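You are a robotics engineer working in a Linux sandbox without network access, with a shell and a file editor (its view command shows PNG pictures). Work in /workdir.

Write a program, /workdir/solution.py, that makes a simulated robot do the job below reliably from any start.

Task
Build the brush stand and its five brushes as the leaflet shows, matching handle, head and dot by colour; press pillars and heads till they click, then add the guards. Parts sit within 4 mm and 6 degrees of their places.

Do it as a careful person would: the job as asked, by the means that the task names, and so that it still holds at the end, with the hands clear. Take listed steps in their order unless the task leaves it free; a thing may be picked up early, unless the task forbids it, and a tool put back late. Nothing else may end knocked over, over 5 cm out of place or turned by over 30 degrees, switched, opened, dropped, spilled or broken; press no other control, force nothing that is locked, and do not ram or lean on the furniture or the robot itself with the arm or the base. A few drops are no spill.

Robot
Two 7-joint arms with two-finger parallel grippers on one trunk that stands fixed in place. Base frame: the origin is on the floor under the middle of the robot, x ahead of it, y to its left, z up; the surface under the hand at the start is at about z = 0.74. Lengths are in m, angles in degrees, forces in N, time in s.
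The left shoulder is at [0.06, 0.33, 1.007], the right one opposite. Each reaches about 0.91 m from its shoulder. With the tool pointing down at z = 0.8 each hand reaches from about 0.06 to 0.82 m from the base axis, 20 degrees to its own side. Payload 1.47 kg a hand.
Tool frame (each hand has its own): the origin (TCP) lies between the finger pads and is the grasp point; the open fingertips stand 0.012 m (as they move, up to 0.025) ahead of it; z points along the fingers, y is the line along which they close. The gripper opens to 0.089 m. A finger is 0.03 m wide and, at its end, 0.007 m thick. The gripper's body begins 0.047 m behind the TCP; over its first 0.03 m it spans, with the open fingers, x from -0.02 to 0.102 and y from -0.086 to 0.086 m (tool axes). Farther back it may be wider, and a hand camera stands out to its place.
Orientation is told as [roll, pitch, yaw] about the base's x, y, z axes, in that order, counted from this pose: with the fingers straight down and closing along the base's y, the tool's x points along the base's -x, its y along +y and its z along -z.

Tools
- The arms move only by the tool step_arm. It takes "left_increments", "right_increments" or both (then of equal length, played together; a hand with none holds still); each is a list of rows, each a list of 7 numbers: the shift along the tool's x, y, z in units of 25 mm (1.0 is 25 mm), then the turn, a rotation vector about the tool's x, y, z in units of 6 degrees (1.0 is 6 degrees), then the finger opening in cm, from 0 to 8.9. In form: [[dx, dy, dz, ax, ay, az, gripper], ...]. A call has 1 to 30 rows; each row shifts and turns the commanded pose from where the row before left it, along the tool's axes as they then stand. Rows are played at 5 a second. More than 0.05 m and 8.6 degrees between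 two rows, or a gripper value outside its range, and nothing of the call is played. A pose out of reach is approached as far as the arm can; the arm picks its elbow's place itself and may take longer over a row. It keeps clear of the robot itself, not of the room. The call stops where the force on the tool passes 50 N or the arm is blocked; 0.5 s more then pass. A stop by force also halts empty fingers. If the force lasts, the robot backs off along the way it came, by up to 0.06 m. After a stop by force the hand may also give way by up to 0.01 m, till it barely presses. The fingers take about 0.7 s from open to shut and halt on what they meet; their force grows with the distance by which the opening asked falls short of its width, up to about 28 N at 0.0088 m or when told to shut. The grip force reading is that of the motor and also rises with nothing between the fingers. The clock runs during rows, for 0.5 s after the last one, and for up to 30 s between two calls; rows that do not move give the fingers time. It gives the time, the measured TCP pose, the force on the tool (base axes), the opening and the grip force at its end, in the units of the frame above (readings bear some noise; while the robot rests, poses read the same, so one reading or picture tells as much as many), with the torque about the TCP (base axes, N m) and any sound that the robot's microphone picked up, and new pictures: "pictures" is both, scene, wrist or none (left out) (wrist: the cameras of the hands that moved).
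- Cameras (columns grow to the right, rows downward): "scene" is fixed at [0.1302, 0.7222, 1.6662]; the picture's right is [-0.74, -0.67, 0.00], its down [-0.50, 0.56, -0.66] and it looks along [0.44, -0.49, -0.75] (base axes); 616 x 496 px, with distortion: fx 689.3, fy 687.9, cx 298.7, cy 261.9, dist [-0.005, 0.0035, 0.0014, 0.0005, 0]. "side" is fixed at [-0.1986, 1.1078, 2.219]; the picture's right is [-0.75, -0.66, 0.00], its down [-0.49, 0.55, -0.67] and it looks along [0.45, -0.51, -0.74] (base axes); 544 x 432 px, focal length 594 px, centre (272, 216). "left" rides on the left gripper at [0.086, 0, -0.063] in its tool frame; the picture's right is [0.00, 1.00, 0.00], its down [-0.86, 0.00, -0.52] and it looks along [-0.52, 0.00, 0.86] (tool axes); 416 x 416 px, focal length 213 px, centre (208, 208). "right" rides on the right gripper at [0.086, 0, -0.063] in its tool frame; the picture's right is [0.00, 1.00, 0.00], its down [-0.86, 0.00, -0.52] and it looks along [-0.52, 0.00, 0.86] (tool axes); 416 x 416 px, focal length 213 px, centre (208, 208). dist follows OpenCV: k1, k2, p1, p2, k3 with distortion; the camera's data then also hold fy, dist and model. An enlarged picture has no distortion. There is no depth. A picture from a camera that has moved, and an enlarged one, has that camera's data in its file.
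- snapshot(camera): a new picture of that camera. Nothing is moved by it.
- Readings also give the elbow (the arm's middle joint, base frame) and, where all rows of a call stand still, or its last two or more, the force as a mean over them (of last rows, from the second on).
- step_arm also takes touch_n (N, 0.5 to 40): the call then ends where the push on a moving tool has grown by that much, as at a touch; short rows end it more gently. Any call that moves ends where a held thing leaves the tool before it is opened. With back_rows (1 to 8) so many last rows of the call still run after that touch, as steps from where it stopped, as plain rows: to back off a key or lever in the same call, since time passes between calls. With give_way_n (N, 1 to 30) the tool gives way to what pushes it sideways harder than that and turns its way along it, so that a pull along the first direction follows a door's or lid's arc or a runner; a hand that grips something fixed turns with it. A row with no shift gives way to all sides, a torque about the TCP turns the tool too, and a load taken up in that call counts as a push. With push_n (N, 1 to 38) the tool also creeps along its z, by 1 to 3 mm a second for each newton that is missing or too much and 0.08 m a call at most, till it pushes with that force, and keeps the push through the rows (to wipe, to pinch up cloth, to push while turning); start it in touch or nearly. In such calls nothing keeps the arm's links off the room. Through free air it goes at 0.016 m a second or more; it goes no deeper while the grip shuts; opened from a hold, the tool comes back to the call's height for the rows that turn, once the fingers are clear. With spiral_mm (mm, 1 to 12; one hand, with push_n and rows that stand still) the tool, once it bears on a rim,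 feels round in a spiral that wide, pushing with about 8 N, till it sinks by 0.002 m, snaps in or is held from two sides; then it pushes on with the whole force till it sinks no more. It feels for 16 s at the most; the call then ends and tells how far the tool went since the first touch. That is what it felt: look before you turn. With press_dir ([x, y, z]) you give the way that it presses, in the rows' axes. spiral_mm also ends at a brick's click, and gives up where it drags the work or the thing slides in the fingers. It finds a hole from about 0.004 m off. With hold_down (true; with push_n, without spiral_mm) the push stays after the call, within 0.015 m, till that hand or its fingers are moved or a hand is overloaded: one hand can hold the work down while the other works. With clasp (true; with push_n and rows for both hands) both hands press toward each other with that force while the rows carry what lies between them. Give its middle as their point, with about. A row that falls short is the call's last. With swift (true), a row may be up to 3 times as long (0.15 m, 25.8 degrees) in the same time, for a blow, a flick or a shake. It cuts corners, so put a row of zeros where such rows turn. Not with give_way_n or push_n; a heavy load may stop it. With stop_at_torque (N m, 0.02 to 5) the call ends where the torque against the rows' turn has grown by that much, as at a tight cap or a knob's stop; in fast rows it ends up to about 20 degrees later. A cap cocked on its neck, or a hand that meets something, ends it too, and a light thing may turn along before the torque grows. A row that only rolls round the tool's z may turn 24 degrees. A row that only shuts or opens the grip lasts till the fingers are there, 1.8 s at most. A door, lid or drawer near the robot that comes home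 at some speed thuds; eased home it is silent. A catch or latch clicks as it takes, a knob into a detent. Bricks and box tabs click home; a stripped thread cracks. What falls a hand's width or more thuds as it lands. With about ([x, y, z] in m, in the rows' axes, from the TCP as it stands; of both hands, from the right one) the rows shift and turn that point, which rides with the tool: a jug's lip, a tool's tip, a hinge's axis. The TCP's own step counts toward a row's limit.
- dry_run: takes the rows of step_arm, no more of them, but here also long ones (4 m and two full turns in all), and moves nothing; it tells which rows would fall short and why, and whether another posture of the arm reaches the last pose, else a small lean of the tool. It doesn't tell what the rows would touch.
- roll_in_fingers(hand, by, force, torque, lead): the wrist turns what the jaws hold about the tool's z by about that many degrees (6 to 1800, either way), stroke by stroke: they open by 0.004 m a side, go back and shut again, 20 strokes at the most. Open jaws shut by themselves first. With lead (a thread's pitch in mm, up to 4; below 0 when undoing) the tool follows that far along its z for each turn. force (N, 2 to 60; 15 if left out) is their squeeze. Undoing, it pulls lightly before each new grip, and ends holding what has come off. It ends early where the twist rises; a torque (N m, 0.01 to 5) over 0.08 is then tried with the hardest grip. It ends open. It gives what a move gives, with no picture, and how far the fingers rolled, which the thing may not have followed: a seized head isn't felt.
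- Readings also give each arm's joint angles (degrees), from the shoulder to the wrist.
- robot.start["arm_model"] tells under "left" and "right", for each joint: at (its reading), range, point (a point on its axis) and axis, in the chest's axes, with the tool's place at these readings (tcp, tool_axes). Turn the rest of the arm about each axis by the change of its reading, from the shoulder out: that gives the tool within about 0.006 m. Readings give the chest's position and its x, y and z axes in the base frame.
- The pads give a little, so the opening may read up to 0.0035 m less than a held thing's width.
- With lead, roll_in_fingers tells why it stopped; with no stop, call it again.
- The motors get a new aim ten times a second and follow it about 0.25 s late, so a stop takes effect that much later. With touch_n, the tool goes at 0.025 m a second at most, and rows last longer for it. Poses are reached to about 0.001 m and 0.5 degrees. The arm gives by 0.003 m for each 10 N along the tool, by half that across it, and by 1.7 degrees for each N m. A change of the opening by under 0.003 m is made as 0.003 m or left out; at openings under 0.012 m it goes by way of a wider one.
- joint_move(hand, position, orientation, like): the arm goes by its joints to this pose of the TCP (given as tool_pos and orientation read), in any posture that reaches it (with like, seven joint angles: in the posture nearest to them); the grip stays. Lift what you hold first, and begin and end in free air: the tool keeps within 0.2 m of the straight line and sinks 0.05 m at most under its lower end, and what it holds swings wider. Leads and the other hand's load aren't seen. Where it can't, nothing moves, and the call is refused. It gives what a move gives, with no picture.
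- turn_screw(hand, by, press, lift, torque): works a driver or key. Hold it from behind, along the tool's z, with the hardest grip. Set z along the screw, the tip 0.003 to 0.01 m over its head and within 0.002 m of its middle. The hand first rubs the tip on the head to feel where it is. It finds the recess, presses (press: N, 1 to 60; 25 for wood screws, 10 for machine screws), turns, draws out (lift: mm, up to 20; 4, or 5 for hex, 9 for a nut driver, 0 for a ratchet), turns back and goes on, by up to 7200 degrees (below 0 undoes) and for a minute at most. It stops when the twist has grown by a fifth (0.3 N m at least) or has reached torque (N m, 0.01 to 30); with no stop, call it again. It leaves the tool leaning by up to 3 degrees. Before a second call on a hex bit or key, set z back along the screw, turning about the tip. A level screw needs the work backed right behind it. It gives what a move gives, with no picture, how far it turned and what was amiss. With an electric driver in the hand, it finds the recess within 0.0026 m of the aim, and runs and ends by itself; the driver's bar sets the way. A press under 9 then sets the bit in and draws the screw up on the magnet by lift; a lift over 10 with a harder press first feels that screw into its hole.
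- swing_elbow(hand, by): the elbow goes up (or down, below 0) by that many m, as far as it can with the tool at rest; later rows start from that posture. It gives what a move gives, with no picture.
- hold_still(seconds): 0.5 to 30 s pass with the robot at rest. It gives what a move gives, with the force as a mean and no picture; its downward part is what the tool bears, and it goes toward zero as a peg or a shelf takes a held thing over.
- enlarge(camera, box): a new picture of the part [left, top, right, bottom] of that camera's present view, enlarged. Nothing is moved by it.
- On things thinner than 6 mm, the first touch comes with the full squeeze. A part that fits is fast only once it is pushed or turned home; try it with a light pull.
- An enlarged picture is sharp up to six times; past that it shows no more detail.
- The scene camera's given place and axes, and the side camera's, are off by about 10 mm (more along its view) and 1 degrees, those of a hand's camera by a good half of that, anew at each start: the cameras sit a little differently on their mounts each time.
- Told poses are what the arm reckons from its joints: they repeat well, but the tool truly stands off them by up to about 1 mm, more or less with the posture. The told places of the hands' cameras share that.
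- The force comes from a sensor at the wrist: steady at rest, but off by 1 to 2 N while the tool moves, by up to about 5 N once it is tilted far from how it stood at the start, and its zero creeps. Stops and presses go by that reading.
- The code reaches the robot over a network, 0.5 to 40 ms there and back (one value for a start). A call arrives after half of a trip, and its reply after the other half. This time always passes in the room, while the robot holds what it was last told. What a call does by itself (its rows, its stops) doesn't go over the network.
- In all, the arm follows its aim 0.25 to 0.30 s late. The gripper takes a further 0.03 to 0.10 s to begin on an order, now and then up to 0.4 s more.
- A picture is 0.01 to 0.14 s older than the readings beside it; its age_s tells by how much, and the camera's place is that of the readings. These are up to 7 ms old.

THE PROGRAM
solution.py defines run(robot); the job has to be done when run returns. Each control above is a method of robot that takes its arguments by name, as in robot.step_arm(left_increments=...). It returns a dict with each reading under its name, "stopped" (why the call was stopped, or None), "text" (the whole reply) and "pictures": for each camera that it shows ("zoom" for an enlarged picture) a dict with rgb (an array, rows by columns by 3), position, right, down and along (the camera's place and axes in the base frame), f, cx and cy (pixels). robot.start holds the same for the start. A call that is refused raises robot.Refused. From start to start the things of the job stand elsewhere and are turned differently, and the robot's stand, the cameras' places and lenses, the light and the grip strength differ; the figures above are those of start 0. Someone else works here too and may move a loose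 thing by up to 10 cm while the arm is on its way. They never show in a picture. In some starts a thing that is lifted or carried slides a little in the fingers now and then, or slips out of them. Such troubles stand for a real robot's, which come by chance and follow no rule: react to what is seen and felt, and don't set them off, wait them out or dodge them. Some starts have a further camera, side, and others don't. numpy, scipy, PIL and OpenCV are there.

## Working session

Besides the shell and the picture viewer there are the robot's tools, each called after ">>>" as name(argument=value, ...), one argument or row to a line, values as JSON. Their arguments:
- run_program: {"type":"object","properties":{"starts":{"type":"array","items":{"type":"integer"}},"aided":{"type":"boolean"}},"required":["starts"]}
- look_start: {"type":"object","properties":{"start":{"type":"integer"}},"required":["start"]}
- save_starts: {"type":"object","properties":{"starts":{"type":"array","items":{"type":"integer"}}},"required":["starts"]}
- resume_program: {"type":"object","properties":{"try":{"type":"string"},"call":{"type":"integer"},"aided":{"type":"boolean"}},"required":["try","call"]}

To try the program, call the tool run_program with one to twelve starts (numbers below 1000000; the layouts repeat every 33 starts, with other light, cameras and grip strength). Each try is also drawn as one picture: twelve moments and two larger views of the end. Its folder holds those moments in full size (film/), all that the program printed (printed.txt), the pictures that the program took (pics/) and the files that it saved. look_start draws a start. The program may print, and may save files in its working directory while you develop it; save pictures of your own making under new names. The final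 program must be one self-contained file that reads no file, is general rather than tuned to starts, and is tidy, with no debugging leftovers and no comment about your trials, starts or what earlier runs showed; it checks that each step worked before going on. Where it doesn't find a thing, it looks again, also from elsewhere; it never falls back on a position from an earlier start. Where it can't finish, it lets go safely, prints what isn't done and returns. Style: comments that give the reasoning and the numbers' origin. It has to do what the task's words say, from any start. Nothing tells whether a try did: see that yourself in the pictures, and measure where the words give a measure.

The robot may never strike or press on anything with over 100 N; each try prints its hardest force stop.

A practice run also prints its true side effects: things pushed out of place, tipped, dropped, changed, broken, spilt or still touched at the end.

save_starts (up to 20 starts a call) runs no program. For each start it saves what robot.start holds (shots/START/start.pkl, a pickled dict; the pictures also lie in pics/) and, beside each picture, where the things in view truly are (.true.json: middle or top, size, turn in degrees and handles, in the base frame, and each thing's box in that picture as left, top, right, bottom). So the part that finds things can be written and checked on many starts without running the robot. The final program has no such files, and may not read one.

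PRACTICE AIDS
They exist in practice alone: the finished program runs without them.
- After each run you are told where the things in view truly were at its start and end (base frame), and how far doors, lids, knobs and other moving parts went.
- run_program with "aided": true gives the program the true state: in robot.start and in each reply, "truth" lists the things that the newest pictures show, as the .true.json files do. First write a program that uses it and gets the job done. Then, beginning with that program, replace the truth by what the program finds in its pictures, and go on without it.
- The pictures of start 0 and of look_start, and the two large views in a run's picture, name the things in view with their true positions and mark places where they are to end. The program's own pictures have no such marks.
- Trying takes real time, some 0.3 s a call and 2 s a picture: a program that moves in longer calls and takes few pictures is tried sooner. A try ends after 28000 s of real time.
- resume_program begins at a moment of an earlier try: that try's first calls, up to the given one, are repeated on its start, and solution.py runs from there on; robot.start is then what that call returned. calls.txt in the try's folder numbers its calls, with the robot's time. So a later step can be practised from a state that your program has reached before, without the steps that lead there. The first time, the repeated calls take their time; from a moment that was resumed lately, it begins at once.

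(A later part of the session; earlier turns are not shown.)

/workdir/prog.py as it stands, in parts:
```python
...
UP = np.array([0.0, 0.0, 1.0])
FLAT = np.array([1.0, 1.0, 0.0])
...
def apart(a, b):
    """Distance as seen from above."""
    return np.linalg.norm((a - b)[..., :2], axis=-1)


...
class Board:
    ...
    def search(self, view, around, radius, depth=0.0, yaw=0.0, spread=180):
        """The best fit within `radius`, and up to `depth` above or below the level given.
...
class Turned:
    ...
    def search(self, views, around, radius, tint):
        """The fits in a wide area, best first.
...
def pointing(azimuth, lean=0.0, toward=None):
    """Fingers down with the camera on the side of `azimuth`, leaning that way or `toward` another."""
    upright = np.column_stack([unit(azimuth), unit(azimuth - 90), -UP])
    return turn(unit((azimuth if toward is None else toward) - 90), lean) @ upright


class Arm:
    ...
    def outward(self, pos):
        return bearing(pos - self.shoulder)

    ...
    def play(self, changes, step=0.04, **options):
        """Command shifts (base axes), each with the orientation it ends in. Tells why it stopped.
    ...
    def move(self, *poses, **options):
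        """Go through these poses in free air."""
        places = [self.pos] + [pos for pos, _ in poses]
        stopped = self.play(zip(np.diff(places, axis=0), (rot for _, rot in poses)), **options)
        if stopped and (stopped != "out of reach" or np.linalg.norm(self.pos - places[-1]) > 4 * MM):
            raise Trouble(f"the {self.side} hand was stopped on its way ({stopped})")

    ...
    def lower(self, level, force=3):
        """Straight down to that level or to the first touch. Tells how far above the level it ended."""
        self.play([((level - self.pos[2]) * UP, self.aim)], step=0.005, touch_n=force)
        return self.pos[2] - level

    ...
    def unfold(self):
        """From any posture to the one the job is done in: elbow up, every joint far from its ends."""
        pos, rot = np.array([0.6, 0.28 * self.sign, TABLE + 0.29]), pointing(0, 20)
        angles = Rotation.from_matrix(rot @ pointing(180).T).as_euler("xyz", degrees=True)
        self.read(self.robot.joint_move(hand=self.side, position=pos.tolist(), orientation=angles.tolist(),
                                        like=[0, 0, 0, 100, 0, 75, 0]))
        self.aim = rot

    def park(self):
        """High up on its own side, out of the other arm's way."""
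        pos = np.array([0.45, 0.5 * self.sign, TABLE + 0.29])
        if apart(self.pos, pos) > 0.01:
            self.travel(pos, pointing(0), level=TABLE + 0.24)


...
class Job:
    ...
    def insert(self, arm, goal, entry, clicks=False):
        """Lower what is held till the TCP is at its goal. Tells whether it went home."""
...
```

```bash
cd /workdir && awk '/STEP 11/,/END/' runs/016_start9/log.txt | grep "^   " | cut -c1-150 | tail -14; echo; awk '/STEP 17/,/TROUBLE/' runs/016_start15/log.txt | grep "^   "| cut -c1-170 | sed -n 8,40p; grep -h "snap" runs/016_start*/log.txt | awk '{print $14}' | tr -d ']' | tr '\n' ' '
```

```text
   238 grip l 323.2 [0.5304, 0.3343, 0.8287] [0.1, 0.0, -179.3] F [-0.2, 0.1, -0.5] w 0.0127  
   241 take_part l 325.5 [0.5309, 0.3341, 0.8485] [0.1, 0.0, -179.3] F [-0.1, 0.7, -0.2] w 0.0127  
   242 travel l 328.7 [0.5727, 0.0931, 0.908] [0.0, 0.2, 155.2] F [-0.1, 0.2, 0.1] w 0.0127  
   247 settle l 331.6 [0.5702, 0.0932, 0.8861] [0.0, 0.1, 155.2] F [-0.1, 0.1, -0.4] w 0.0127  
   248 settle l 332.4 [0.57, 0.0943, 0.8856] [0.0, 0.1, 155.3] F [0.1, 0.2, 0.0] w 0.0127  
   249 settle l 333.2 [0.5712, 0.0937, 0.8869] [0.0, 0.1, 155.2] F [0.1, 0.0, -0.3] w 0.0127  
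   250 settle l 334.0 [0.5702, 0.0943, 0.8854] [0.0, 0.0, 155.2] F [0.3, 0.1, -0.6] w 0.0127  
   251 lower l 337.0 [0.5704, 0.094, 0.8379] [0.0, 0.2, 155.2] F [0.1, 0.4, -0.2] w 0.0127 stopped in row 12 (left hand): the force on the tool change
   252 feel_in l 347.4 [0.5646, 0.0838, 0.8321] [-0.2, 0.8, 155.3] F [2.7, 0.0, 4.3] w 0.0127  ['the left tool went since the first touch: [-0.0061, -
   253 feel_in l 348.2 [0.5635, 0.084, 0.8323] [-0.5, 0.8, 155.4] F [2.7, 0.8, 1.8] w 0.0127  
   254 grip l 349.1 [0.5614, 0.0831, 0.8301] [0.0, -0.2, 155.4] F [-0.3, 0.1, 0.1] w 0.0196  
   255 rise l 350.1 [0.561, 0.0833, 0.8786] [0.0, -0.2, 155.4] F [-0.2, 0.1, -0.3] w 0.0196  
   258 rise l 352.0 [0.5609, 0.0838, 0.9144] [0.0, -0.2, 155.4] F [0.0, 0.3, 0.1] w 0.0196  
   259 travel l 355.4 [0.4493, 0.4992, 1.0304] [0.1, 0.2, -179.9] F [0.0, 0.1, -0.2] w 0.0196  

   438 take_part r 526.4 [0.6668, -0.2277, 0.8017] [0.0, 7.9, -169.9] F [0.1, 0.2, -0.6] w 0.0161  
   439 travel r 529.7 [0.6216, 0.1098, 0.9005] [0.1, 8.4, -116.8] F [0.2, 0.1, 0.6] w 0.0161  
   444 settle r 532.6 [0.6242, 0.1078, 0.8738] [-0.1, 8.1, -116.9] F [0.4, 0.2, -0.7] w 0.0161  
   445 settle r 533.3 [0.6233, 0.1079, 0.8724] [-0.1, 8.1, -116.9] F [0.3, 0.1, -0.6] w 0.0161  
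   446 settle r 534.0 [0.6234, 0.1079, 0.8727] [0.0, 8.1, -116.9] F [0.3, 0.1, -0.6] w 0.0161  
   447 settle r 534.8 [0.6245, 0.1073, 0.8726] [-0.1, 8.1, -116.9] F [0.4, 0.0, -0.3] w 0.0161  
   448 lower r 535.8 [0.6246, 0.1076, 0.8715] [-0.1, 8.0, -116.9] F [0.3, 0.1, -0.8] w 0.0161 stopped in row 3 (right hand): the force on the tool changed by as much as w
   449 press r 536.6 [0.6245, 0.1073, 0.8712] [0.0, 8.2, -116.9] F [0.2, 0.1, 2.0] w 0.0161  
   450 press r 537.3 [0.6241, 0.1078, 0.8709] [0.1, 8.4, -116.9] F [0.3, -0.2, 5.4] w 0.0161  
   451 press r 538.0 [0.6245, 0.1073, 0.8706] [0.2, 8.4, -116.9] F [0.3, 0.1, 7.9] w 0.0161  
   452 press r 538.8 [0.6249, 0.1079, 0.8698] [0.3, 8.1, -116.4] F [0.5, -0.2, 10.1] w 0.0161  
   453 press r 539.5 [0.625, 0.1076, 0.8691] [0.1, 8.1, -117.0] F [0.5, -0.3, 12.7] w 0.0161  
   454 press r 540.2 [0.6248, 0.1072, 0.8686] [0.1, 8.3, -117.0] F [0.4, 0.0, 14.7] w 0.0161  
   455 press r 541.0 [0.6239, 0.1077, 0.8647] [-0.2, 8.1, -116.9] F [0.2, 0.1, 14.0] w 0.0161  ['heard: snap']
   456 press r 542.7 [0.6244, 0.1073, 0.8664] [0.1, 8.3, -116.9] F [-0.2, 1.3, -0.9] w 0.0161  
   457 feel_in r 560.0 [0.626, 0.1081, 0.8648] [0.3, 8.7, -116.5] F [-0.9, 0.1, 7.8] w 0.0161  ['the right tool went since the first touch: [0.0007, 0.0003, -0.0001]']
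   458 feel_in r 560.8 [0.6258, 0.1072, 0.865] [0.3, 8.7, -116.5] F [0.1, 0.3, 4.8] w 0.0161  
   459 press r 561.5 [0.6258, 0.1071, 0.865] [0.3, 8.7, -116.5] F [0.2, 0.4, 4.5] w 0.0161  
   460 travel r 563.0 [0.6218, 0.1066, 0.8892] [0.1, 7.9, -116.5] F [0.3, -0.2, -1.2] w 0.0161  
   465 settle r 565.9 [0.6221, 0.1044, 0.8739] [0.1, 8.2, -116.5] F [0.6, 1.6, -0.7] w 0.0161  
   466 settle r 566.6 [0.6219, 0.1041, 0.8734] [0.2, 8.3, -116.5] F [1.2, 2.0, -0.3] w 0.0161  
   467 settle r 567.3 [0.6218, 0.1039, 0.8733] [0.1, 8.2, -116.5] F [1.5, 1.9, -0.5] w 0.0161  
   468 lower r 568.6 [0.6216, 0.1038, 0.8655] [0.2, 8.6, -116.5] F [1.4, 2.0, 0.4] w 0.0161 stopped in row 3 (right hand): the force on the tool changed by as much as was
   469 press r 569.3 [0.6217, 0.1039, 0.8653] [0.2, 8.5, -116.5] F [0.8, 1.7, 3.4] w 0.0161  
   470 press r 570.1 [0.6216, 0.1037, 0.8652] [0.2, 8.7, -116.5] F [0.8, 1.7, 6.4] w 0.0161  
   471 press r 570.8 [0.6215, 0.1035, 0.865] [0.3, 8.9, -116.5] F [0.4, 1.7, 9.0] w 0.0161  
   472 press r 571.5 [0.6216, 0.1035, 0.8652] [0.4, 9.0, -116.6] F [-0.1, 0.3, 12.5] w 0.0161  
   473 press r 572.3 [0.6222, 0.1041, 0.8651] [0.5, 8.6, -116.6] F [0.1, 0.1, 15.2] w 0.0161  
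   474 press r 573.0 [0.6225, 0.1038, 0.865] [0.4, 8.8, -116.7] F [0.7, 1.5, 16.9] w 0.0161  
   475 press r 573.7 [0.622, 0.1036, 0.865] [0.4, 9.1, -116.3] F [0.3, 0.7, 19.7] w 0.0161  
   476 press r 574.5 [0.6223, 0.1039, 0.8649] [0.3, 9.1, -116.4] F [0.3, 0.3, 23.3] w 0.0161  
   477 press r 575.2 [0.6213, 0.1034, 0.8644] [0.2, 8.8, -116.6] F [1.0, 0.4, 25.8] w 0.0161  
   478 press r 575.9 [0.6216, 0.1039, 0.8642] [0.2, 8.7, -116.6] F [-0.4, -0.8, 29.9] w 0.0161  
23.0 25.1 24.0 27.8 18.9 27.0 24.8 19.2 16.6 28.6 28.0 27.4 18.9 14.0 20.1 19.5 19.0 22.7 21.6 17.6 27.4 14.8 20.7 13.7 18.6 15.0 13.7 14.6 22.0 20.1 15.6 17.6 24.3 27.1 26.3 17.1 16.0 
```

```bash
cd /workdir && cat > st.py <<'E'
import sys,glob,re,collections,numpy as np
np.set_printoptions(precision=2,suppress=True,linewidth=170)
S=collections.defaultdict(list);G=collections.defaultdict(list)
for f in sorted(sum((glob.glob(f'runs/{r}_start*/log.txt') for r in sys.argv[1:]),[])):
    prev=None;st=f.split('/')[1]
    for l in open(f):
        if l.startswith('STEP'): step=l.split()[1]
        if l.startswith('FIT') and 'none' not in l:
            w=l.split();k=(w[1]+('2' if prev==(w[1],w[2]) and w[1]=='take_part' else ''),w[2]);prev=(w[1],w[2])
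            d=[float(x) for x in re.search(r' d \[(.*?)\]',l).group(1).split()]
            m=re.search(r'vs truth (\S+) (\S+) (\S+)',l);e=[float(x) for x in m.groups()] if m else [np.nan]*3
            S[k].append((float(w[3]),np.hypot(*d[:2]),d[2],np.hypot(*e[:2]),e[2],st+':'+step))
        if l.startswith('INSERT'): w=l.split();G[w[1][2:]].append(float(w[4]));(w[2]=='False') and print(st,l.strip())
        if l.startswith('TROUBLE'): print(st,l.strip())
for k,v in sorted(S.items()):
    if k[0] in('learn_camera',): continue
    A=np.array([x[:5] for x in v]);i=A[:,0].argmin()
    pc=lambda a,q:np.nanpercentile(a,q) if np.isfinite(a).any() else ''
    print(f'{k[0]:14s}{k[1]:13s}{len(v):4d} score',pc(A[:,0],[0,10,50]),v[i][5][4:],'|d|',pc(A[:,1],[50,100]) if 'find' not in k[0] else '','err',pc(A[:,3],[50,90,100]),*(('dz',pc(A[:,2],[0,10,50,90,100]),'ez',pc(A[:,4],[0,50,100])) if 'held' in k[0] else ()))
for k,v in G.items(): print(k,len(v),np.percentile(v,[0,10,50,90,100]))
E
python st.py 016 | grep -v "start15 "; grep -h "^CAL\|HELDPLATE" runs/016*/log.txt
cat > solution.py <<'E'
import sys
sys.path.insert(0,'/workdir')
from prog import *
def run(robot):
    arms=[Arm(robot,'left'),Arm(robot,'right')]
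    for a in arms: a.unfold()
    rng=np.random.default_rng(1);R={}
    for a in arms:
        for b in arms:
            if b is not a: b.park()
        for k in range(10):
            p=np.array([rng.uniform(.52,.66),rng.uniform(-.05,.15),.93]);rot=pointing(a.outward(p)+rng.uniform(-40,40),rng.choice([0,0,8]))
            for name,gain,n in(('none',0,0),('g1',1,3),('g.5',.5,3),('g.5low',.5,3)):
                a.move((p+[*rng.normal(0,.001,2),.021],rot))
                a.move((p+(.004*UP if name=='g.5low' else 0),rot))
                for i in range(n):
                    if apart(a.pos,p)<.0003: break
                    a.play([(gain*(p-a.pos)*FLAT-(.0013*UP if name=='g.5low' else 0),rot)])
                e1=apart(a.pos,p);a.lower(p[2]-.005);R.setdefault(name,[]).append((e1,apart(a.pos,p)))
    for k,v in R.items(): print(k,(np.percentile(v,[50,90,100],axis=0).T*1000).round(2).tolist())
E
```

```text
016_start9 TROUBLE 11handles the handle did not stay in its place
find_board    BASE           14 score [0.34 0.61 0.76] start29:07plate |d|  err [ 0.98  8.37 10.07]
find_board    PLATE          18 score [0.32 0.32 0.33] start15:17heads |d|  err [0.85 1.07 1.48]
find_board    TRAY           24 score [0.65 0.69 0.76] start9:00trays |d|  err 
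find_part     GUARD          20 score [0.39 0.39 0.39] start0:18guards |d|  err [ 77.74 104.61 104.61]
find_part     HANDLE         41 score [0.28 0.34 0.41] start0:09handles |d|  err [0.54 1.17 1.56]
find_part     HEAD           28 score [0.27 0.29 0.37] start15:16heads |d|  err [1.18 2.01 2.58]
find_part     PILLAR         12 score [0.21 0.21 0.26] start4:05pillars |d|  err [ 76.12  80.15 114.85]
find_part     PLATE          12 score [0.72 0.73 0.78] start4:05pillars |d|  err [0.82 1.03 1.04]
fit_part      GUARD          20 score [0.28 0.28 0.3 ] start0:19guards |d| [0.47 1.04] err [1.32 2.29 3.09]
fit_part      HANDLE         29 score [0.43 0.45 0.52] start4:10handles |d| [ 0.54 10.08] err [0.8  1.36 1.87]
fit_part      HEAD           24 score [0.41 0.45 0.5 ] start19:13heads |d| [0.61 1.92] err [0.77 1.93 2.38]
fit_part      PILLAR         12 score [0.54 0.55 0.59] start4:05pillars |d| [0.5  2.76] err [0.76 1.06 1.3 ]
fit_plate     BASE            7 score [0.18 0.25 0.52] start29:07plate |d| [0.6  2.92] err [0.57 0.98 1.17]
fit_plate     PLATE           6 score [0.56 0.56 0.57] start4:07plate |d| [0.61 0.85] err [1.12 1.14 1.14]
see_held_part GUARD          20 score [0.29 0.31 0.34] start0:21guards |d| [0.22 0.61] err [1.32 2.92 3.04] dz [-0.7  -0.33  0.    0.4   0.5 ] ez [-0.6  0.1  0.7]
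see_held_part HEAD           36 score [0.31 0.34 0.38] start15:17heads |d| [0.34 0.98] err [1.1  2.21 2.82] dz [-0.6  -0.25  0.2   1.45  2.5 ] ez [-0.3  0.   0.9]
see_held_part PILLAR         12 score [0.36 0.4  0.47] start4:06pillars |d| [0.36 1.12] err [0.95 1.48 1.88] dz [-0.4  -0.3   0.1   0.69  0.8 ] ez [-0.6  0.2  2.3]
see_held_part WHOLE_HANDLE   29 score [0.25 0.28 0.34] start19:12handles |d| [0.36 1.66] err [1.12 1.82 3.85] dz [-3.6 -1.1  0.1  1.1  1.2] ez [-3.4  0.3  2.1]
see_target    HANDLE         36 score [0.09 0.1  0.54] start15:17heads |d| [0.92 5.1 ] err [ 1.05 40.62 40.72]
see_target    HEAD           20 score [0.41 0.44 0.48] start19:18guards |d| [0.68 4.08] err [0.64 1.36 1.92]
see_target    HOLE           29 score [0.45 0.5  0.63] start19:11handles |d| [0.32 1.06] err 
see_target    PEG            12 score [0.46 0.5  0.56] start4:05pillars |d| [0.46 1.02] err 
set_base      BASE            6 score [0.73 0.73 0.74] start29:04base |d| [0.41 0.81] err [0.62 1.12 1.25]
share_work    PLATE          12 score [0.13 0.13 0.45] start29:03plate |d| [ 87.94 126.01] err [218.63 632.82 638.54]
take_part     GUARD          20 score [0.34 0.35 0.38] start4:21guards |d| [0.71 1.28] err [0.83 2.59 2.75]
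take_part     HANDLE         29 score [0.35 0.4  0.48] start0:09handles |d| [0.57 1.39] err [0.63 1.27 1.63]
take_part     HEAD           28 score [0.39 0.43 0.48] start29:14heads |d| [0.5  1.03] err [1.04 2.28 2.33]
take_part     PILLAR         12 score [0.29 0.3  0.35] start4:05pillars |d| [0.41 1.3 ] err [0.94 1.11 1.7 ]
take_part2    GUARD          20 score [0.38 0.4  0.41] start19:21guards |d| [0.42 1.8 ] err [1.22 2.85 2.92]
take_part2    HANDLE         29 score [0.2  0.26 0.31] start4:09handles |d| [0.73 4.25] err [1.13 1.76 4.07]
take_part2    HEAD           28 score [0.28 0.31 0.36] start19:16heads |d| [0.57 1.34] err [0.99 2.61 2.75]
take_part2    PILLAR         12 score [0.33 0.36 0.43] start4:05pillars |d| [0.49 1.4 ] err [0.86 1.3  1.43]
take_plate    PLATE           6 score [0.67 0.71 0.76] start4:07plate |d| [0.61 0.85] err [0.58 0.96 1.14]
pillars 12 [-5.3  -4.07 -0.4   0.29  0.9 ]
plate 6 [-0.7  -0.6   0.2   1.05  1.7 ]
handles 29 [-4.7  -0.46  0.3   0.9   1.6 ]
heads 27 [-3.2  -2.   -0.9   1.18  4.  ]
guards 20 [-1.1  -1.   -0.7  -0.19  0.1 ]
CAL [-6.7  0.   6.9] [-0.77  0.22 -0.01] worst 0.20 vs truth 1.8 2.1 -0.0 yaw 0.2 tilt 0
CAL [ 0.9 -1.4 -9.2] [-0.33 -0.28  0.42] worst 0.20 vs truth 0.7 0.4 -0.0 yaw 0.2 tilt 0
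HELDPLATE [ 1.1 -1.3  0.8] [-0.   0.4  0.1] vs truth 0.8 -0.2 -1.2 yaw 0.5 tilt 0
CAL [ 4.1 -1.6 -2.3] [-0.42  0.2   0.79] worst 0.23 vs truth 0.9 0.4 -0.0 yaw 0.5 tilt 0
CAL [-5.6 -2.9 -2.8] [ 0.9   0.44 -0.19] worst 0.29 vs truth 0.2 -0.1 -0.0 yaw 0.5 tilt 0
HELDPLATE [ 0.4  1.  -0.5] [ 0.  -0.2 -0. ] vs truth -0.0 -0.4 -0.1 yaw 0.4 tilt 0
CAL [-7.6  1.9  8.3] [-0.27 -0.3   0.11] worst 0.17 vs truth -0.1 0.5 -0.0 yaw 0.4 tilt 0
CAL [-2.  -1.7 -7.2] [ 0.72 -0.2  -0.07] worst 0.18 vs truth -1.0 0.2 -0.0 yaw 0.4 tilt 0
HELDPLATE [ 0.  -0.3  0.1] [ 0. -0. -0.] vs truth -0.5 -0.3 -0.7 yaw 0.4 tilt 0
CAL [-7.7  0.5  9.5] [ 0.62  0.31 -0.5 ] worst 0.28 vs truth 0.4 0.1 -0.0 yaw 0.0 tilt 0
CAL [  2.2  -0.3 -14.8] [0.51 0.6  0.05] worst 0.22 vs truth 0.3 0.6 -0.0 yaw 0.1 tilt 0
HELDPLATE [ 0.1 -0.2  0.2] [-0.   0.3  0.2] vs truth 0.2 0.2 -0.3 yaw 0.0 tilt 0
HELDPLATE [-0.2 -0.  -0.1] [ 0.  -0.1  0.1] vs truth 0.3 1.1 -5.2 yaw -0.3 tilt 15
CAL [-3.7 -4.3  9.3] [ 0.22 -0.47 -0.52] worst 0.17 vs truth -0.1 0.2 -0.0 yaw 0.1 tilt 0
CAL [  0.2  -1.5 -12.3] [ 0.51 -0.15  0.18] worst 0.20 vs truth 0.2 -0.5 -0.0 yaw 0.1 tilt 0
HELDPLATE [-0.2  0.6 -0.1] [-0.   0.4 -0. ] vs truth -0.2 -0.6 0.1 yaw 0.1 tilt 0
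CAL [ -0.3  -4.  -14.6] [-0.54 -0.14  0.  ] worst 0.18 vs truth 0.7 0.5 -0.0 yaw -0.0 tilt 0
CAL [ 6.  -1.6  3.6] [ 0.54 -0.38 -0.02] worst 0.20 vs truth 0.7 -0.3 -0.0 yaw -0.0 tilt 0
HELDPLATE [0.6 0.2 0.5] [ 0.  -0.1  0. ] vs truth -0.1 -0.8 -0.7 yaw -0.2 tilt 0
```

>>> run_program(
  starts=[9,15],
  aided=true,
)

```text
start 9: the program crashed; ended at 321 s after 345 calls; force stops 0; side effects: none; picture: runs/017_start9/film.png
truly, at the start (base frame, m): brush stand base middle [0.544, 0.14, 0.752], turned 134.0 degrees; holder plate middle [0.687, 0.426, 0.756], turned -95.0 degrees; pink brush handle middle [0.539, 0.439, 0.788], turned -95.0 degrees; clear brush guard middle [0.639, -0.035, 0.764], turned -93.0 degrees; teal brush handle middle [0.53, 0.335, 0.788], turned -95.0 degrees; clear brush guard middle [0.636, -0.086, 0.764], turned -93.0 degrees; yellow brush handle middle [0.549, 0.542, 0.788], turned -95.0 degrees; clear brush guard middle [0.634, -0.138, 0.764], turned -93.0 degrees; purple brush handle middle [0.535, 0.387, 0.788], turned -95.0 degrees; clear brush guard middle [0.631, -0.19, 0.764], turned -93.0 degrees; orange brush handle middle [0.544, 0.491, 0.788], turned -95.0 degrees; clear brush guard middle [0.628, -0.242, 0.764], turned -93.0 degrees; stand pillar middle [0.615, 0.472, 0.766], turned -95.0 degrees; stand pillar middle [0.607, 0.393, 0.766], turned -95.0 degrees; pink blending brush head middle [0.541, -0.186, 0.767], turned -93.0 degrees; teal flat top brush head middle [0.549, -0.03, 0.762], turned -93.0 degrees
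truly, at the end (base frame, m): brush stand base middle [0.544, 0.14, 0.752], turned 134.0 degrees; holder plate middle [0.687, 0.426, 0.756], turned -95.0 degrees; pink brush handle middle [0.539, 0.439, 0.788], turned -95.0 degrees; clear brush guard middle [0.639, -0.035, 0.764], turned -93.0 degrees; teal brush handle middle [0.53, 0.335, 0.788], turned -95.0 degrees; clear brush guard middle [0.636, -0.086, 0.764], turned -93.0 degrees; yellow brush handle middle [0.549, 0.542, 0.788], turned -95.0 degrees; clear brush guard middle [0.634, -0.138, 0.764], turned -93.0 degrees; purple brush handle middle [0.535, 0.387, 0.788], turned -95.0 degrees; clear brush guard middle [0.631, -0.19, 0.764], turned -93.0 degrees; orange brush handle middle [0.544, 0.491, 0.788], turned -95.0 degrees; clear brush guard middle [0.628, -0.242, 0.764], turned -93.0 degrees; stand pillar middle [0.615, 0.472, 0.766], turned -95.0 degrees; stand pillar middle [0.607, 0.393, 0.766], turned -95.0 degrees; pink blending brush head middle [0.541, -0.186, 0.767], turned -93.0 degrees; teal flat top brush head middle [0.549, -0.03, 0.762], turned -93.0 degrees
Traceback (most recent call last):
  File "solution.py", line 14, in run
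    a.move((p+[*rng.normal(0,.001,2),.021],rot))
    ~~~~~~^^^^^^^^^^^^^^^^^^^^^^^^^^^^^^^^^^^^^^
  File "/workdir/prog.py", line 476, in move
    raise Trouble(f"the {self.side} hand was stopped on its way ({stopped})")
prog.Trouble: the right hand was stopped on its way (out of reach)

start 15: the program crashed; ended at 306 s after 339 calls; force stops 0; side effects: none; picture: runs/017_start15/film.png
truly, at the start (base frame, m): brush stand base middle [0.762, 0.061, 0.752], turned 162.0 degrees; holder plate middle [0.845, 0.338, 0.756], turned -100.0 degrees; pink brush handle middle [0.699, 0.363, 0.788], turned -100.0 degrees; clear brush guard middle [0.739, -0.109, 0.764], turned -80.0 degrees; teal brush handle middle [0.681, 0.261, 0.788], turned -100.0 degrees; clear brush guard middle [0.748, -0.16, 0.764], turned -80.0 degrees; yellow brush handle middle [0.717, 0.466, 0.788], turned -100.0 degrees; clear brush guard middle [0.757, -0.211, 0.764], turned -80.0 degrees; purple brush handle middle [0.69, 0.312, 0.788], turned -100.0 degrees; clear brush guard middle [0.767, -0.263, 0.764], turned -80.0 degrees; orange brush handle middle [0.708, 0.414, 0.788], turned -100.0 degrees; clear brush guard middle [0.776, -0.314, 0.764], turned -80.0 degrees; stand pillar middle [0.777, 0.39, 0.766], turned -100.0 degrees; stand pillar middle [0.763, 0.311, 0.766], turned -100.0 degrees; pink blending brush head middle [0.678, -0.279, 0.767], turned -80.0 degrees; teal flat top brush head middle [0.65, -0.125, 0.762], turned -80.0 degrees
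truly, at the end (base frame, m): brush stand base middle [0.762, 0.061, 0.752], turned 162.0 degrees; holder plate middle [0.845, 0.338, 0.756], turned -100.0 degrees; pink brush handle middle [0.699, 0.363, 0.788], turned -100.0 degrees; clear brush guard middle [0.739, -0.109, 0.764], turned -80.0 degrees; teal brush handle middle [0.681, 0.261, 0.788], turned -100.0 degrees; clear brush guard middle [0.748, -0.16, 0.764], turned -80.0 degrees; yellow brush handle middle [0.717, 0.466, 0.788], turned -100.0 degrees; clear brush guard middle [0.757, -0.211, 0.764], turned -80.0 degrees; purple brush handle middle [0.69, 0.312, 0.788], turned -100.0 degrees; clear brush guard middle [0.767, -0.263, 0.764], turned -80.0 degrees; orange brush handle middle [0.708, 0.414, 0.788], turned -100.0 degrees; clear brush guard middle [0.776, -0.314, 0.764], turned -80.0 degrees; stand pillar middle [0.777, 0.39, 0.766], turned -100.0 degrees; stand pillar middle [0.763, 0.311, 0.766], turned -100.0 degrees; pink blending brush head middle [0.678, -0.279, 0.767], turned -80.0 degrees; teal flat top brush head middle [0.65, -0.125, 0.762], turned -80.0 degrees
Traceback (most recent call last):
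  File "solution.py", line 14, in run
    a.move((p+[*rng.normal(0,.001,2),.021],rot))
    ~~~~~~^^^^^^^^^^^^^^^^^^^^^^^^^^^^^^^^^^^^^^
  File "/workdir/prog.py", line 476, in move
    raise Trouble(f"the {self.side} hand was stopped on its way ({stopped})")
prog.Trouble: the right hand was stopped on its way (out of reach)
```

```bash
cd /workdir && cat src/a_vision.py
```

```text
"""Builds the brush stand: pillars, holder plate, handles, heads and guards, in the leaflet's order.

Everything is found in the hand cameras' pictures by laying the outline of a part's model over
the picture's edges. Lengths are in m (part models in mm), angles in degrees, forces in N.
"""
import itertools
from dataclasses import dataclass
from functools import partial

import cv2
import numpy as np
from scipy.optimize import least_squares
from scipy.spatial.transform import Rotation

MM = 0.001
UP = np.array([0.0, 0.0, 1.0])
FLAT = np.array([1.0, 1.0, 0.0])


class Trouble(Exception):
    """A step did not go as it should; it may be tried again."""


class Unfinished(Exception):
    """A step failed in a way that trying again cannot mend."""


# ---------------------------------------------------------------- geometry

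def unit(azimuth):
    a = np.radians(azimuth)
    return np.stack([np.cos(a), np.sin(a), np.zeros_like(a)], -1)


def bearing(vector):
    return np.degrees(np.arctan2(vector[..., 1], vector[..., 0]))


def wrap(angle, period=360):
    return (angle + period / 2) % period - period / 2


def turn(axis, angle):
    return Rotation.from_rotvec(np.multiply.outer(np.radians(angle), axis)).as_matrix()


def apart(a, b):
    """Distance as seen from above."""
    return np.linalg.norm((a - b)[..., :2], axis=-1)


def at_level(point, z):
    return point * FLAT + z * UP


def ring(radius, count):
    """Points of a level circle and its directions there."""
    angles = (np.arange(count) + 0.5) * 360 / count
    return radius * unit(angles), unit(angles + 90)


def lattice(*axes):
    return np.stack(np.meshgrid(*axes, indexing="ij"), -1).reshape(-1, len(axes))


def span(radius, step):
    return np.arange(-int(radius / step), int(radius / step) + 1) * step


def clearance(a, b):
    """Gap between two rectangles, given by their corners anticlockwise; below 0 if they overlap."""
    return max(((other - one[i]) @ unit(bearing(one[i] - one[i - 1]) - 90)).min()
               for one, other in ((a, b), (b, a)) for i in range(4))


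def climb(score, start, steps, rounds=3):
    """Pattern search for the highest score, with the steps halved after each round."""
    best, steps = np.array(start, float), np.array(steps, float)
    pattern = np.array(list(itertools.product((0, -1, 1), repeat=len(best))))
    for _ in range(rounds):
        for _ in range(8):
            winner = score(best + pattern * steps).argmax()
            best = best + pattern[winner] * steps
            if winner == 0:
                break
        steps /= 2
    return best


# ---------------------------------------------------------------- seeing

class Camera:
    """What is learnt about a hand camera: its shift and turn on the mount, and its colour cast."""

    def __init__(self):
        self.error, self.white = np.zeros(6), np.ones(3)


@dataclass(frozen=True)
class Tint:
    """A range of hues and saturations."""
    hue: float
    spread: float
    least: float = 0.3
    most: float = 1.0

    @staticmethod
    def among(hue, hues):
        """The hues that are nearer to this one than to the others, and within 25 degrees of it."""
        above, below = (min(25, *((sign * (other - hue)) % 360 / 2 for other in hues if other != hue)) for sign in (1, -1))
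        return Tint(hue + (above - below) / 2, (above + below) / 2)


@dataclass
class Sighting:
    pos: np.ndarray
    yaw: float = 0.0
    score: float = 0.0

    def point(self, x, y=0.0):
        return self.pos + x * unit(self.yaw) + y * unit(self.yaw + 90)


class View:
    """One picture of a hand camera."""

    def __init__(self, picture, camera):
        self.picture, self.camera = picture, camera
        self.rgb = np.float32(picture["rgb"])
        self.smooth = cv2.GaussianBlur(self.rgb, (0, 0), 1)
        self.middle = np.array([picture["cx"], picture["cy"]]) - 0.5   # pixel centres
        self.gradients = {}

    def pose(self, error=None):
        error, told = self.camera.error if error is None else error, self.picture
        axes = np.column_stack([told["right"], told["down"], told["along"]])
        eye = np.array(told["position"]) + axes @ error[:3]
        return eye, axes @ Rotation.from_rotvec(error[3:]).as_matrix()

    def project(self, points, error=None):
        eye, axes = self.pose(error)
        seen = (points - eye) @ axes
        return self.picture["f"] * seen[..., :2] / np.maximum(seen[..., 2:], MM) + self.middle

    def scale(self, point):
        """Pixels per metre at that point."""
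        eye, axes = self.pose()
        return self.picture["f"] / max((point - eye) @ axes[:, 2], MM)

    @staticmethod
    def sample(image, pixels):
        flat = np.float32(pixels.reshape(-1, 2))
        rows = np.pad(flat, ((0, -len(flat) % 1024), (0, 0))).reshape(-1, 1024, 2)   # remap's size limit
        values = cv2.remap(image, rows, None, cv2.INTER_LINEAR).reshape(-1, 3)
        return values[:len(flat)].reshape(*pixels.shape[:-1], 3)

    def edges(self, points, tangents, blur):
        """How well the picture shows an edge along each tangent (-1 to 1), and if it is in view.

        `blur` is in m. The response levels off at a step of some 12 grey values, well above the
        grain, so that a clear guard counts nearly as much as the white base in any light.
        """
        blur = max(1.0, round(2 * blur * self.scale(points.reshape(-1, 3).mean(0))) / 2)
        if blur not in self.gradients:
            smooth = cv2.GaussianBlur(self.rgb, (0, 0), blur)
            # Scharr's weights add up to 32; a blurred step of height h has the slope h / (2.5 blur).
            gx, gy = (cv2.Scharr(smooth, -1, *order) * 2.5 * blur / 32 for order in ((1, 0), (0, 1)))
            self.gradients[blur] = np.dstack([(a * b).mean(-1) for a, b in ((gx, gx), (gx, gy), (gy, gy))])
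        pixels = self.project(points)
        way = self.project(points + 0.1 * MM * tangents) - pixels
        u, v = np.moveaxis(way / (np.linalg.norm(way, axis=-1, keepdims=True) + 1e-9), -1, 0)
        xx, xy, yy = np.moveaxis(self.sample(self.gradients[blur], pixels), -1, 0)
        along = np.sqrt(np.maximum(xx * u * u + 2 * xy * u * v + yy * v * v, 0))
        across = np.sqrt(np.maximum(xx + yy - along ** 2, 0))
        inside = ((pixels > 2) & (pixels < np.array(self.rgb.shape[1::-1]) - 3)).all(-1)
        return (across - along) / (across + along + 12) * inside, inside

    def colours(self, points):
        return self.sample(self.smooth, self.project(points))

    def hues(self, points):
        """Hue and saturation at these points, freed of the camera's colour cast."""
        rgb = np.float32(self.colours(points) / self.camera.white)
        hsv = cv2.cvtColor(rgb.reshape(1, -1, 3), cv2.COLOR_RGB2HSV).reshape(rgb.shape)
        return hsv[..., 0], hsv[..., 1]

    def shows(self, points, tint):
        hue, saturation = self.hues(points)
        return (abs(wrap(hue - tint.hue)) <= tint.spread) & (tint.least <= saturation) & (saturation <= tint.most)


class Board:
    """A flat oblong with circles (x, y, radius) on it, placed by the middle of its top."""

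    def __init__(self, length, width, circles=()):
        self.length, self.width, self.circles = length * MM, width * MM, np.array(circles) * MM
        pieces = [(points + [x, y, 0], tangents)
                  for x, y, radius in self.circles for points, tangents in [ring(radius, 16)]]
        corners = self.corners(Sighting(np.zeros(3)))
        for a, b in zip(corners, np.roll(corners, 1, 0)):
            shares = np.linspace(0.07, 0.93, int(apart(a, b) / (8 * MM)))   # the corners are rounded
            pieces.append((a + np.outer(shares, b - a), np.tile(unit(bearing(b - a)), (len(shares), 1))))
        self.points, self.tangents = (np.vstack(piece) for piece in zip(*pieces))

    def corners(self, place):
        return np.array([place.point(i * self.length / 2, j * self.width / 2)
                         for i, j in ((1, 1), (-1, 1), (-1, -1), (1, -1))])

    def score(self, view, places, rotations, blur):
        axes = np.swapaxes(rotations, -1, -2)
        edges, inside = view.edges(places[:, None] + self.points @ axes, self.tangents @ axes, blur)
        return edges.sum(-1) / np.maximum(inside.sum(-1), 0.6 * len(self.points))

    def refine(self, view, guess, depth=0.0):
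        """The best fit near a guess. With `depth` it may also slide along the line of sight."""
        ray = guess.pos - view.pose()[0]
        axes = np.array([[1, 0, 0], [0, 1, 0], ray / abs(ray[2])])
        fit, grain = np.array([0, 0, 0, guess.yaw]), self.length / 200

        def score(fits, blur):
            return self.score(view, guess.pos + fits[:, :3] @ axes, turn(UP, fits[:, 3]), blur)

        for step in (grain, grain / 4):
            steps = [step, step, 2 * step * bool(depth), np.degrees(2 * step / self.length)]
            fit = climb(lambda fits: score(fits, 0.8 * step), fit, steps)
        return Sighting(guess.pos + fit[:3] @ axes, fit[3], score(fit[None], grain / 4)[0])

    def search(self, view, around, radius, depth=0.0, yaw=0.0, spread=180):
        """The best fit within `radius`, and up to `depth` above or below the level given.

        The edges are mapped on to that level for 12 directions; the outline is then slid over the maps.
        """
        step = self.length / 130
        size, margin = len(span(radius, step)), int(self.length * 0.75 / step)
        offsets = (np.arange(size + 2 * margin) - size // 2 - margin) * step
        fits = []
        for rise in {-depth, 0.0, depth}:
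            grid = (around + lattice(offsets, offsets, [rise])).reshape(len(offsets), -1, 3)
            maps = [cv2.dilate(np.float32(view.edges(grid, unit(a), 0.6 * step)[0]), np.ones((2, 2)))
                    for a in range(0, 180, 15)]
            peaks = []
            for angle in yaw + span(spread, 1.25):
                cells = np.ceil(self.points @ turn(UP, angle).T / step).astype(int) + margin
                ways = np.rint((bearing(self.tangents) + angle) / 15).astype(int) % 12
                total = sum(maps[k][i:i + size, j:j + size] for (i, j, _), k in zip(cells, ways))
                i, j = np.unravel_index(total.argmax(), total.shape)
                peaks.append(Sighting(grid[i + margin, j + margin], angle, total[i, j]))
            fits += [self.refine(view, peak, depth) for peak in sorted(peaks, key=lambda peak: -peak.score)[:3]]
        return max(fits, key=lambda fit: fit.score)


class Turned:
    """An upright round part, placed by the middle of its foot.

    `barrels` are its cylinders (radius, bottom, top), `rims` its sharp circles (radius, height)
    and `bands` circles on which its colour shows.
    """

    def __init__(self, barrels, rims, bands=(), clear=False):
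        self.barrels, self.clear = np.array(barrels) * MM, clear
        self.rims = [(points + z * MM * UP, tangents)
                     for radius, z in rims for points, tangents in [ring(radius * MM, max(12, int(3 * radius)))]]
        self.paint = np.reshape([ring(radius * MM, 16)[0] + z * MM * UP for radius, z in bands], (-1, 3))

    def hides(self, points, eye):
        """Whether the part stands between the eye and these points, all counted from its foot."""
        slope = (eye - points)[:, :2] / (eye - points)[:, 2:]
        nearest = -(points[:, :2] * slope).sum(-1) / ((slope ** 2).sum(-1) + 1e-9)
        hidden = np.zeros(len(points), bool)
        for radius, bottom, top in self.barrels:
            rise = np.clip(nearest, np.maximum(bottom - points[:, 2], 0), top - points[:, 2])
            miss = np.linalg.norm(points[:, :2] + slope * rise[:, None], axis=-1)
            hidden |= (top > points[:, 2] + 0.1 * MM) & (miss < radius - 0.25 * MM)
        return hidden

    def outline(self, eye):
        """Points and tangents of the rims and flanks that show from an eye, counted from the foot."""
        pieces, away = list(self.rims), np.linalg.norm(eye[:2])
        for radius, bottom, top in self.barrels:
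            heights = np.arange(bottom + MM, top, 2 * MM)
            if away > max(0.1 * eye[2], radius):   # from straight above no flank shows
                for side in (-1, 1):
                    flank = radius * unit(bearing(eye) + side * np.degrees(np.arccos(radius / away)))
                    pieces.append((flank + np.outer(heights, UP), np.tile(UP, (len(heights), 1))))
        points, tangents = (np.vstack(piece) for piece in zip(*pieces))
        shown = self.clear | ~self.hides(points, eye)
        return points[shown], tangents[shown]

    def bands(self, eye):
        return self.paint[~self.hides(self.paint, eye)]

    def fit(self, views, foot, shifts, tint=None, axes=np.eye(3), free=None):
        """The best place among `foot` plus `shifts` along `axes`, refined between them.

        The score is the match of the edges, times the share of the bands that has the tint.
        `free` tells which points (base frame) nothing else hides.
        """
        models = []
        for view in views:
            eye = view.pose()[0] - foot
            points, tangents = self.outline(eye)
            kept = free(foot + points) if free else slice(None)
            models.append((view, points[kept], tangents[kept], self.bands(eye)))

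        def score(moves, blur, tint=None):
            feet, total = foot + (moves @ axes)[:, None], 0
            for view, points, tangents, paint in models:
                share = view.shows(feet + paint, tint).mean(-1) if tint else 1
                total += view.edges(feet + points, tangents, blur)[0].mean(-1) * share
            return total / len(views)

        best = shifts[score(shifts, 0.5 * MM, tint).argmax()]
        best = climb(lambda moves: score(moves, 0.25 * MM), best, 0.4 * MM * shifts.any(0))
        return Sighting(foot + best @ axes, score=score(best[None], 0.25 * MM, tint)[0])

    def near(self, views, foot, radius, tint=None, free=None):
        return self.fit(views, foot, lattice(span(radius, MM), span(radius, MM), [0]), tint, free=free)

    def search(self, views, around, radius, tint):
        """The fits in a wide area, best first.

        It is cut into tiles within which the outline hardly changes; those without the tint are skipped.
        """
        tile, fits = 12 * MM, []
        probes = lattice(span(tile, 3 * MM), span(tile, 3 * MM), [0])[:, None]
        for middle in around + lattice(span(radius + tile, 2 * tile), span(radius + tile, 2 * tile), [0]):
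            shares = sum(view.shows(middle + probes + self.bands(view.pose()[0] - middle), tint).mean(-1) for view in views)
            if shares.max() > 0.4 * len(views):
                fits.append(self.near(views, middle, tile, tint))
        return sorted((fit for fit in fits if fit.score > PART_SEEN), key=lambda fit: -fit.score)


# ---------------------------------------------------------------- the kit

# Sizes in mm, as measured in close pictures and by touch.
HOLES = np.arange(-2, 3) * 37.0       # along the stand, from its middle
PEGS = np.array([-100.0, 100.0])
DOT_ROW = -23.0                       # across the stand
TRAY = Board(280, 280)
BASE = Board(226, 60, [(x, 0, 6.1) for x in HOLES] + [(x, DOT_ROW, 5.5) for x in HOLES])
PLATE = Board(222, 32, [(x, 0, 7) for x in HOLES] + [(x, 0, 4.5) for x in PEGS])
PEG = Turned([(4, 0, 7)], [(4, 0), (2.5, 9)])
HOLE = Turned([], [(7, 0)])
PILLAR = Turned([(8, 0, 36), (4, 36, 43)], [(8, 0), (8, 36), (4, 36), (2.5, 45)], [(8, 18), (6, 36)])
HANDLE = Turned([(6.5, 52, 80), (4, 80, 86)], [(6.5, 80), (4, 80), (2.65, 88)],   # what stands out of a rack
                [(6.5, 60), (6.5, 72), (5.3, 80)])
WHOLE_HANDLE = Turned([(6.5, 24, 80), (4, 80, 86)], [(5, 0), (6.5, 80), (4, 80), (2.65, 88)])
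HEAD = Turned([(11, 1.5, 9.5), (8, 9.5, 19), (6.5, 19, 34)], [(11, 1.6), (11, 9.5), (8, 10)], [(11, 6), (9.5, 9.5)])
GUARD = Turned([(11, 1.5, 41)], [(11, 1.5), (9.6, 1.2), (11, 41), (9.1, 40.6)], [(6, 41)], clear=True)
COPPER = Tint(20, spread=18, least=0.35)
COLOURLESS = Tint(0, spread=180, least=0.0, most=0.3)

TABLE = 0.74                          # given with the task
TRAY_FLOOR = TABLE + 4 * MM
TRAY_RIM = TABLE + 12 * MM
BASE_TOP = TABLE + 16 * MM
PLATE_LOOSE = TABLE + 19 * MM         # its top, as it lies on its rests in the tray
PLATE_TOP = TABLE + 58 * MM
PLATE_THICKNESS = 6 * MM
PEG_HEIGHT = 9 * MM


@dataclass(frozen=True)
class Kind:
    """How one kind of round part is taken and fitted."""
    name: str
    shape: Turned
    held: Turned             # its shape as seen in the fingers
    target: Turned           # what it goes on to or into
    target_level: float      # where the foot of that is
    seat: float              # the level of its own foot when fitted
    entry: float             # how far above the seat it first meets the target
    height: float
    width: float             # where the fingers hold it
    tips: float              # the fingertips' height above its foot
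    clicks: bool = False
    crowded: bool = False    # as wide as the gaps in the row, so the fingers must not close along it


PILLARS = Kind("pillar", PILLAR, PILLAR, PEG, BASE_TOP, seat=BASE_TOP, entry=PEG_HEIGHT,
               height=45 * MM, width=16 * MM, tips=16 * MM, clicks=True)
# The fingertips stay 10 mm above the rack and the plate, both 50 mm over the handle's foot.
HANDLES = Kind("handle", HANDLE, WHOLE_HANDLE, HOLE, PLATE_TOP, seat=TABLE + 8 * MM, entry=50 * MM,
               height=88 * MM, width=13 * MM, tips=60 * MM)
# A head is held by its ferrule, just above the 9.5 mm collar, which then takes the push.
HEADS = Kind("head", HEAD, HEAD, HANDLE, HANDLES.seat, seat=TABLE + 88 * MM, entry=8 * MM,
             height=46 * MM, width=16 * MM, tips=11.5 * MM, clicks=True, crowded=True)
GUARDS = Kind("guard", GUARD, GUARD, HEAD, HEADS.seat, seat=HEADS.seat + 9.5 * MM, entry=37 * MM,
              height=41 * MM, width=22 * MM, tips=22 * MM, crowded=True)

# Least scores of a true fit. A clean outline gives about 0.75, a chance fit under 0.2.
BOARD_SEEN = 0.5
BOARD_GLIMPSED = 0.25        # partly hidden, where it is known to be
PART_SEEN = 0.12
```

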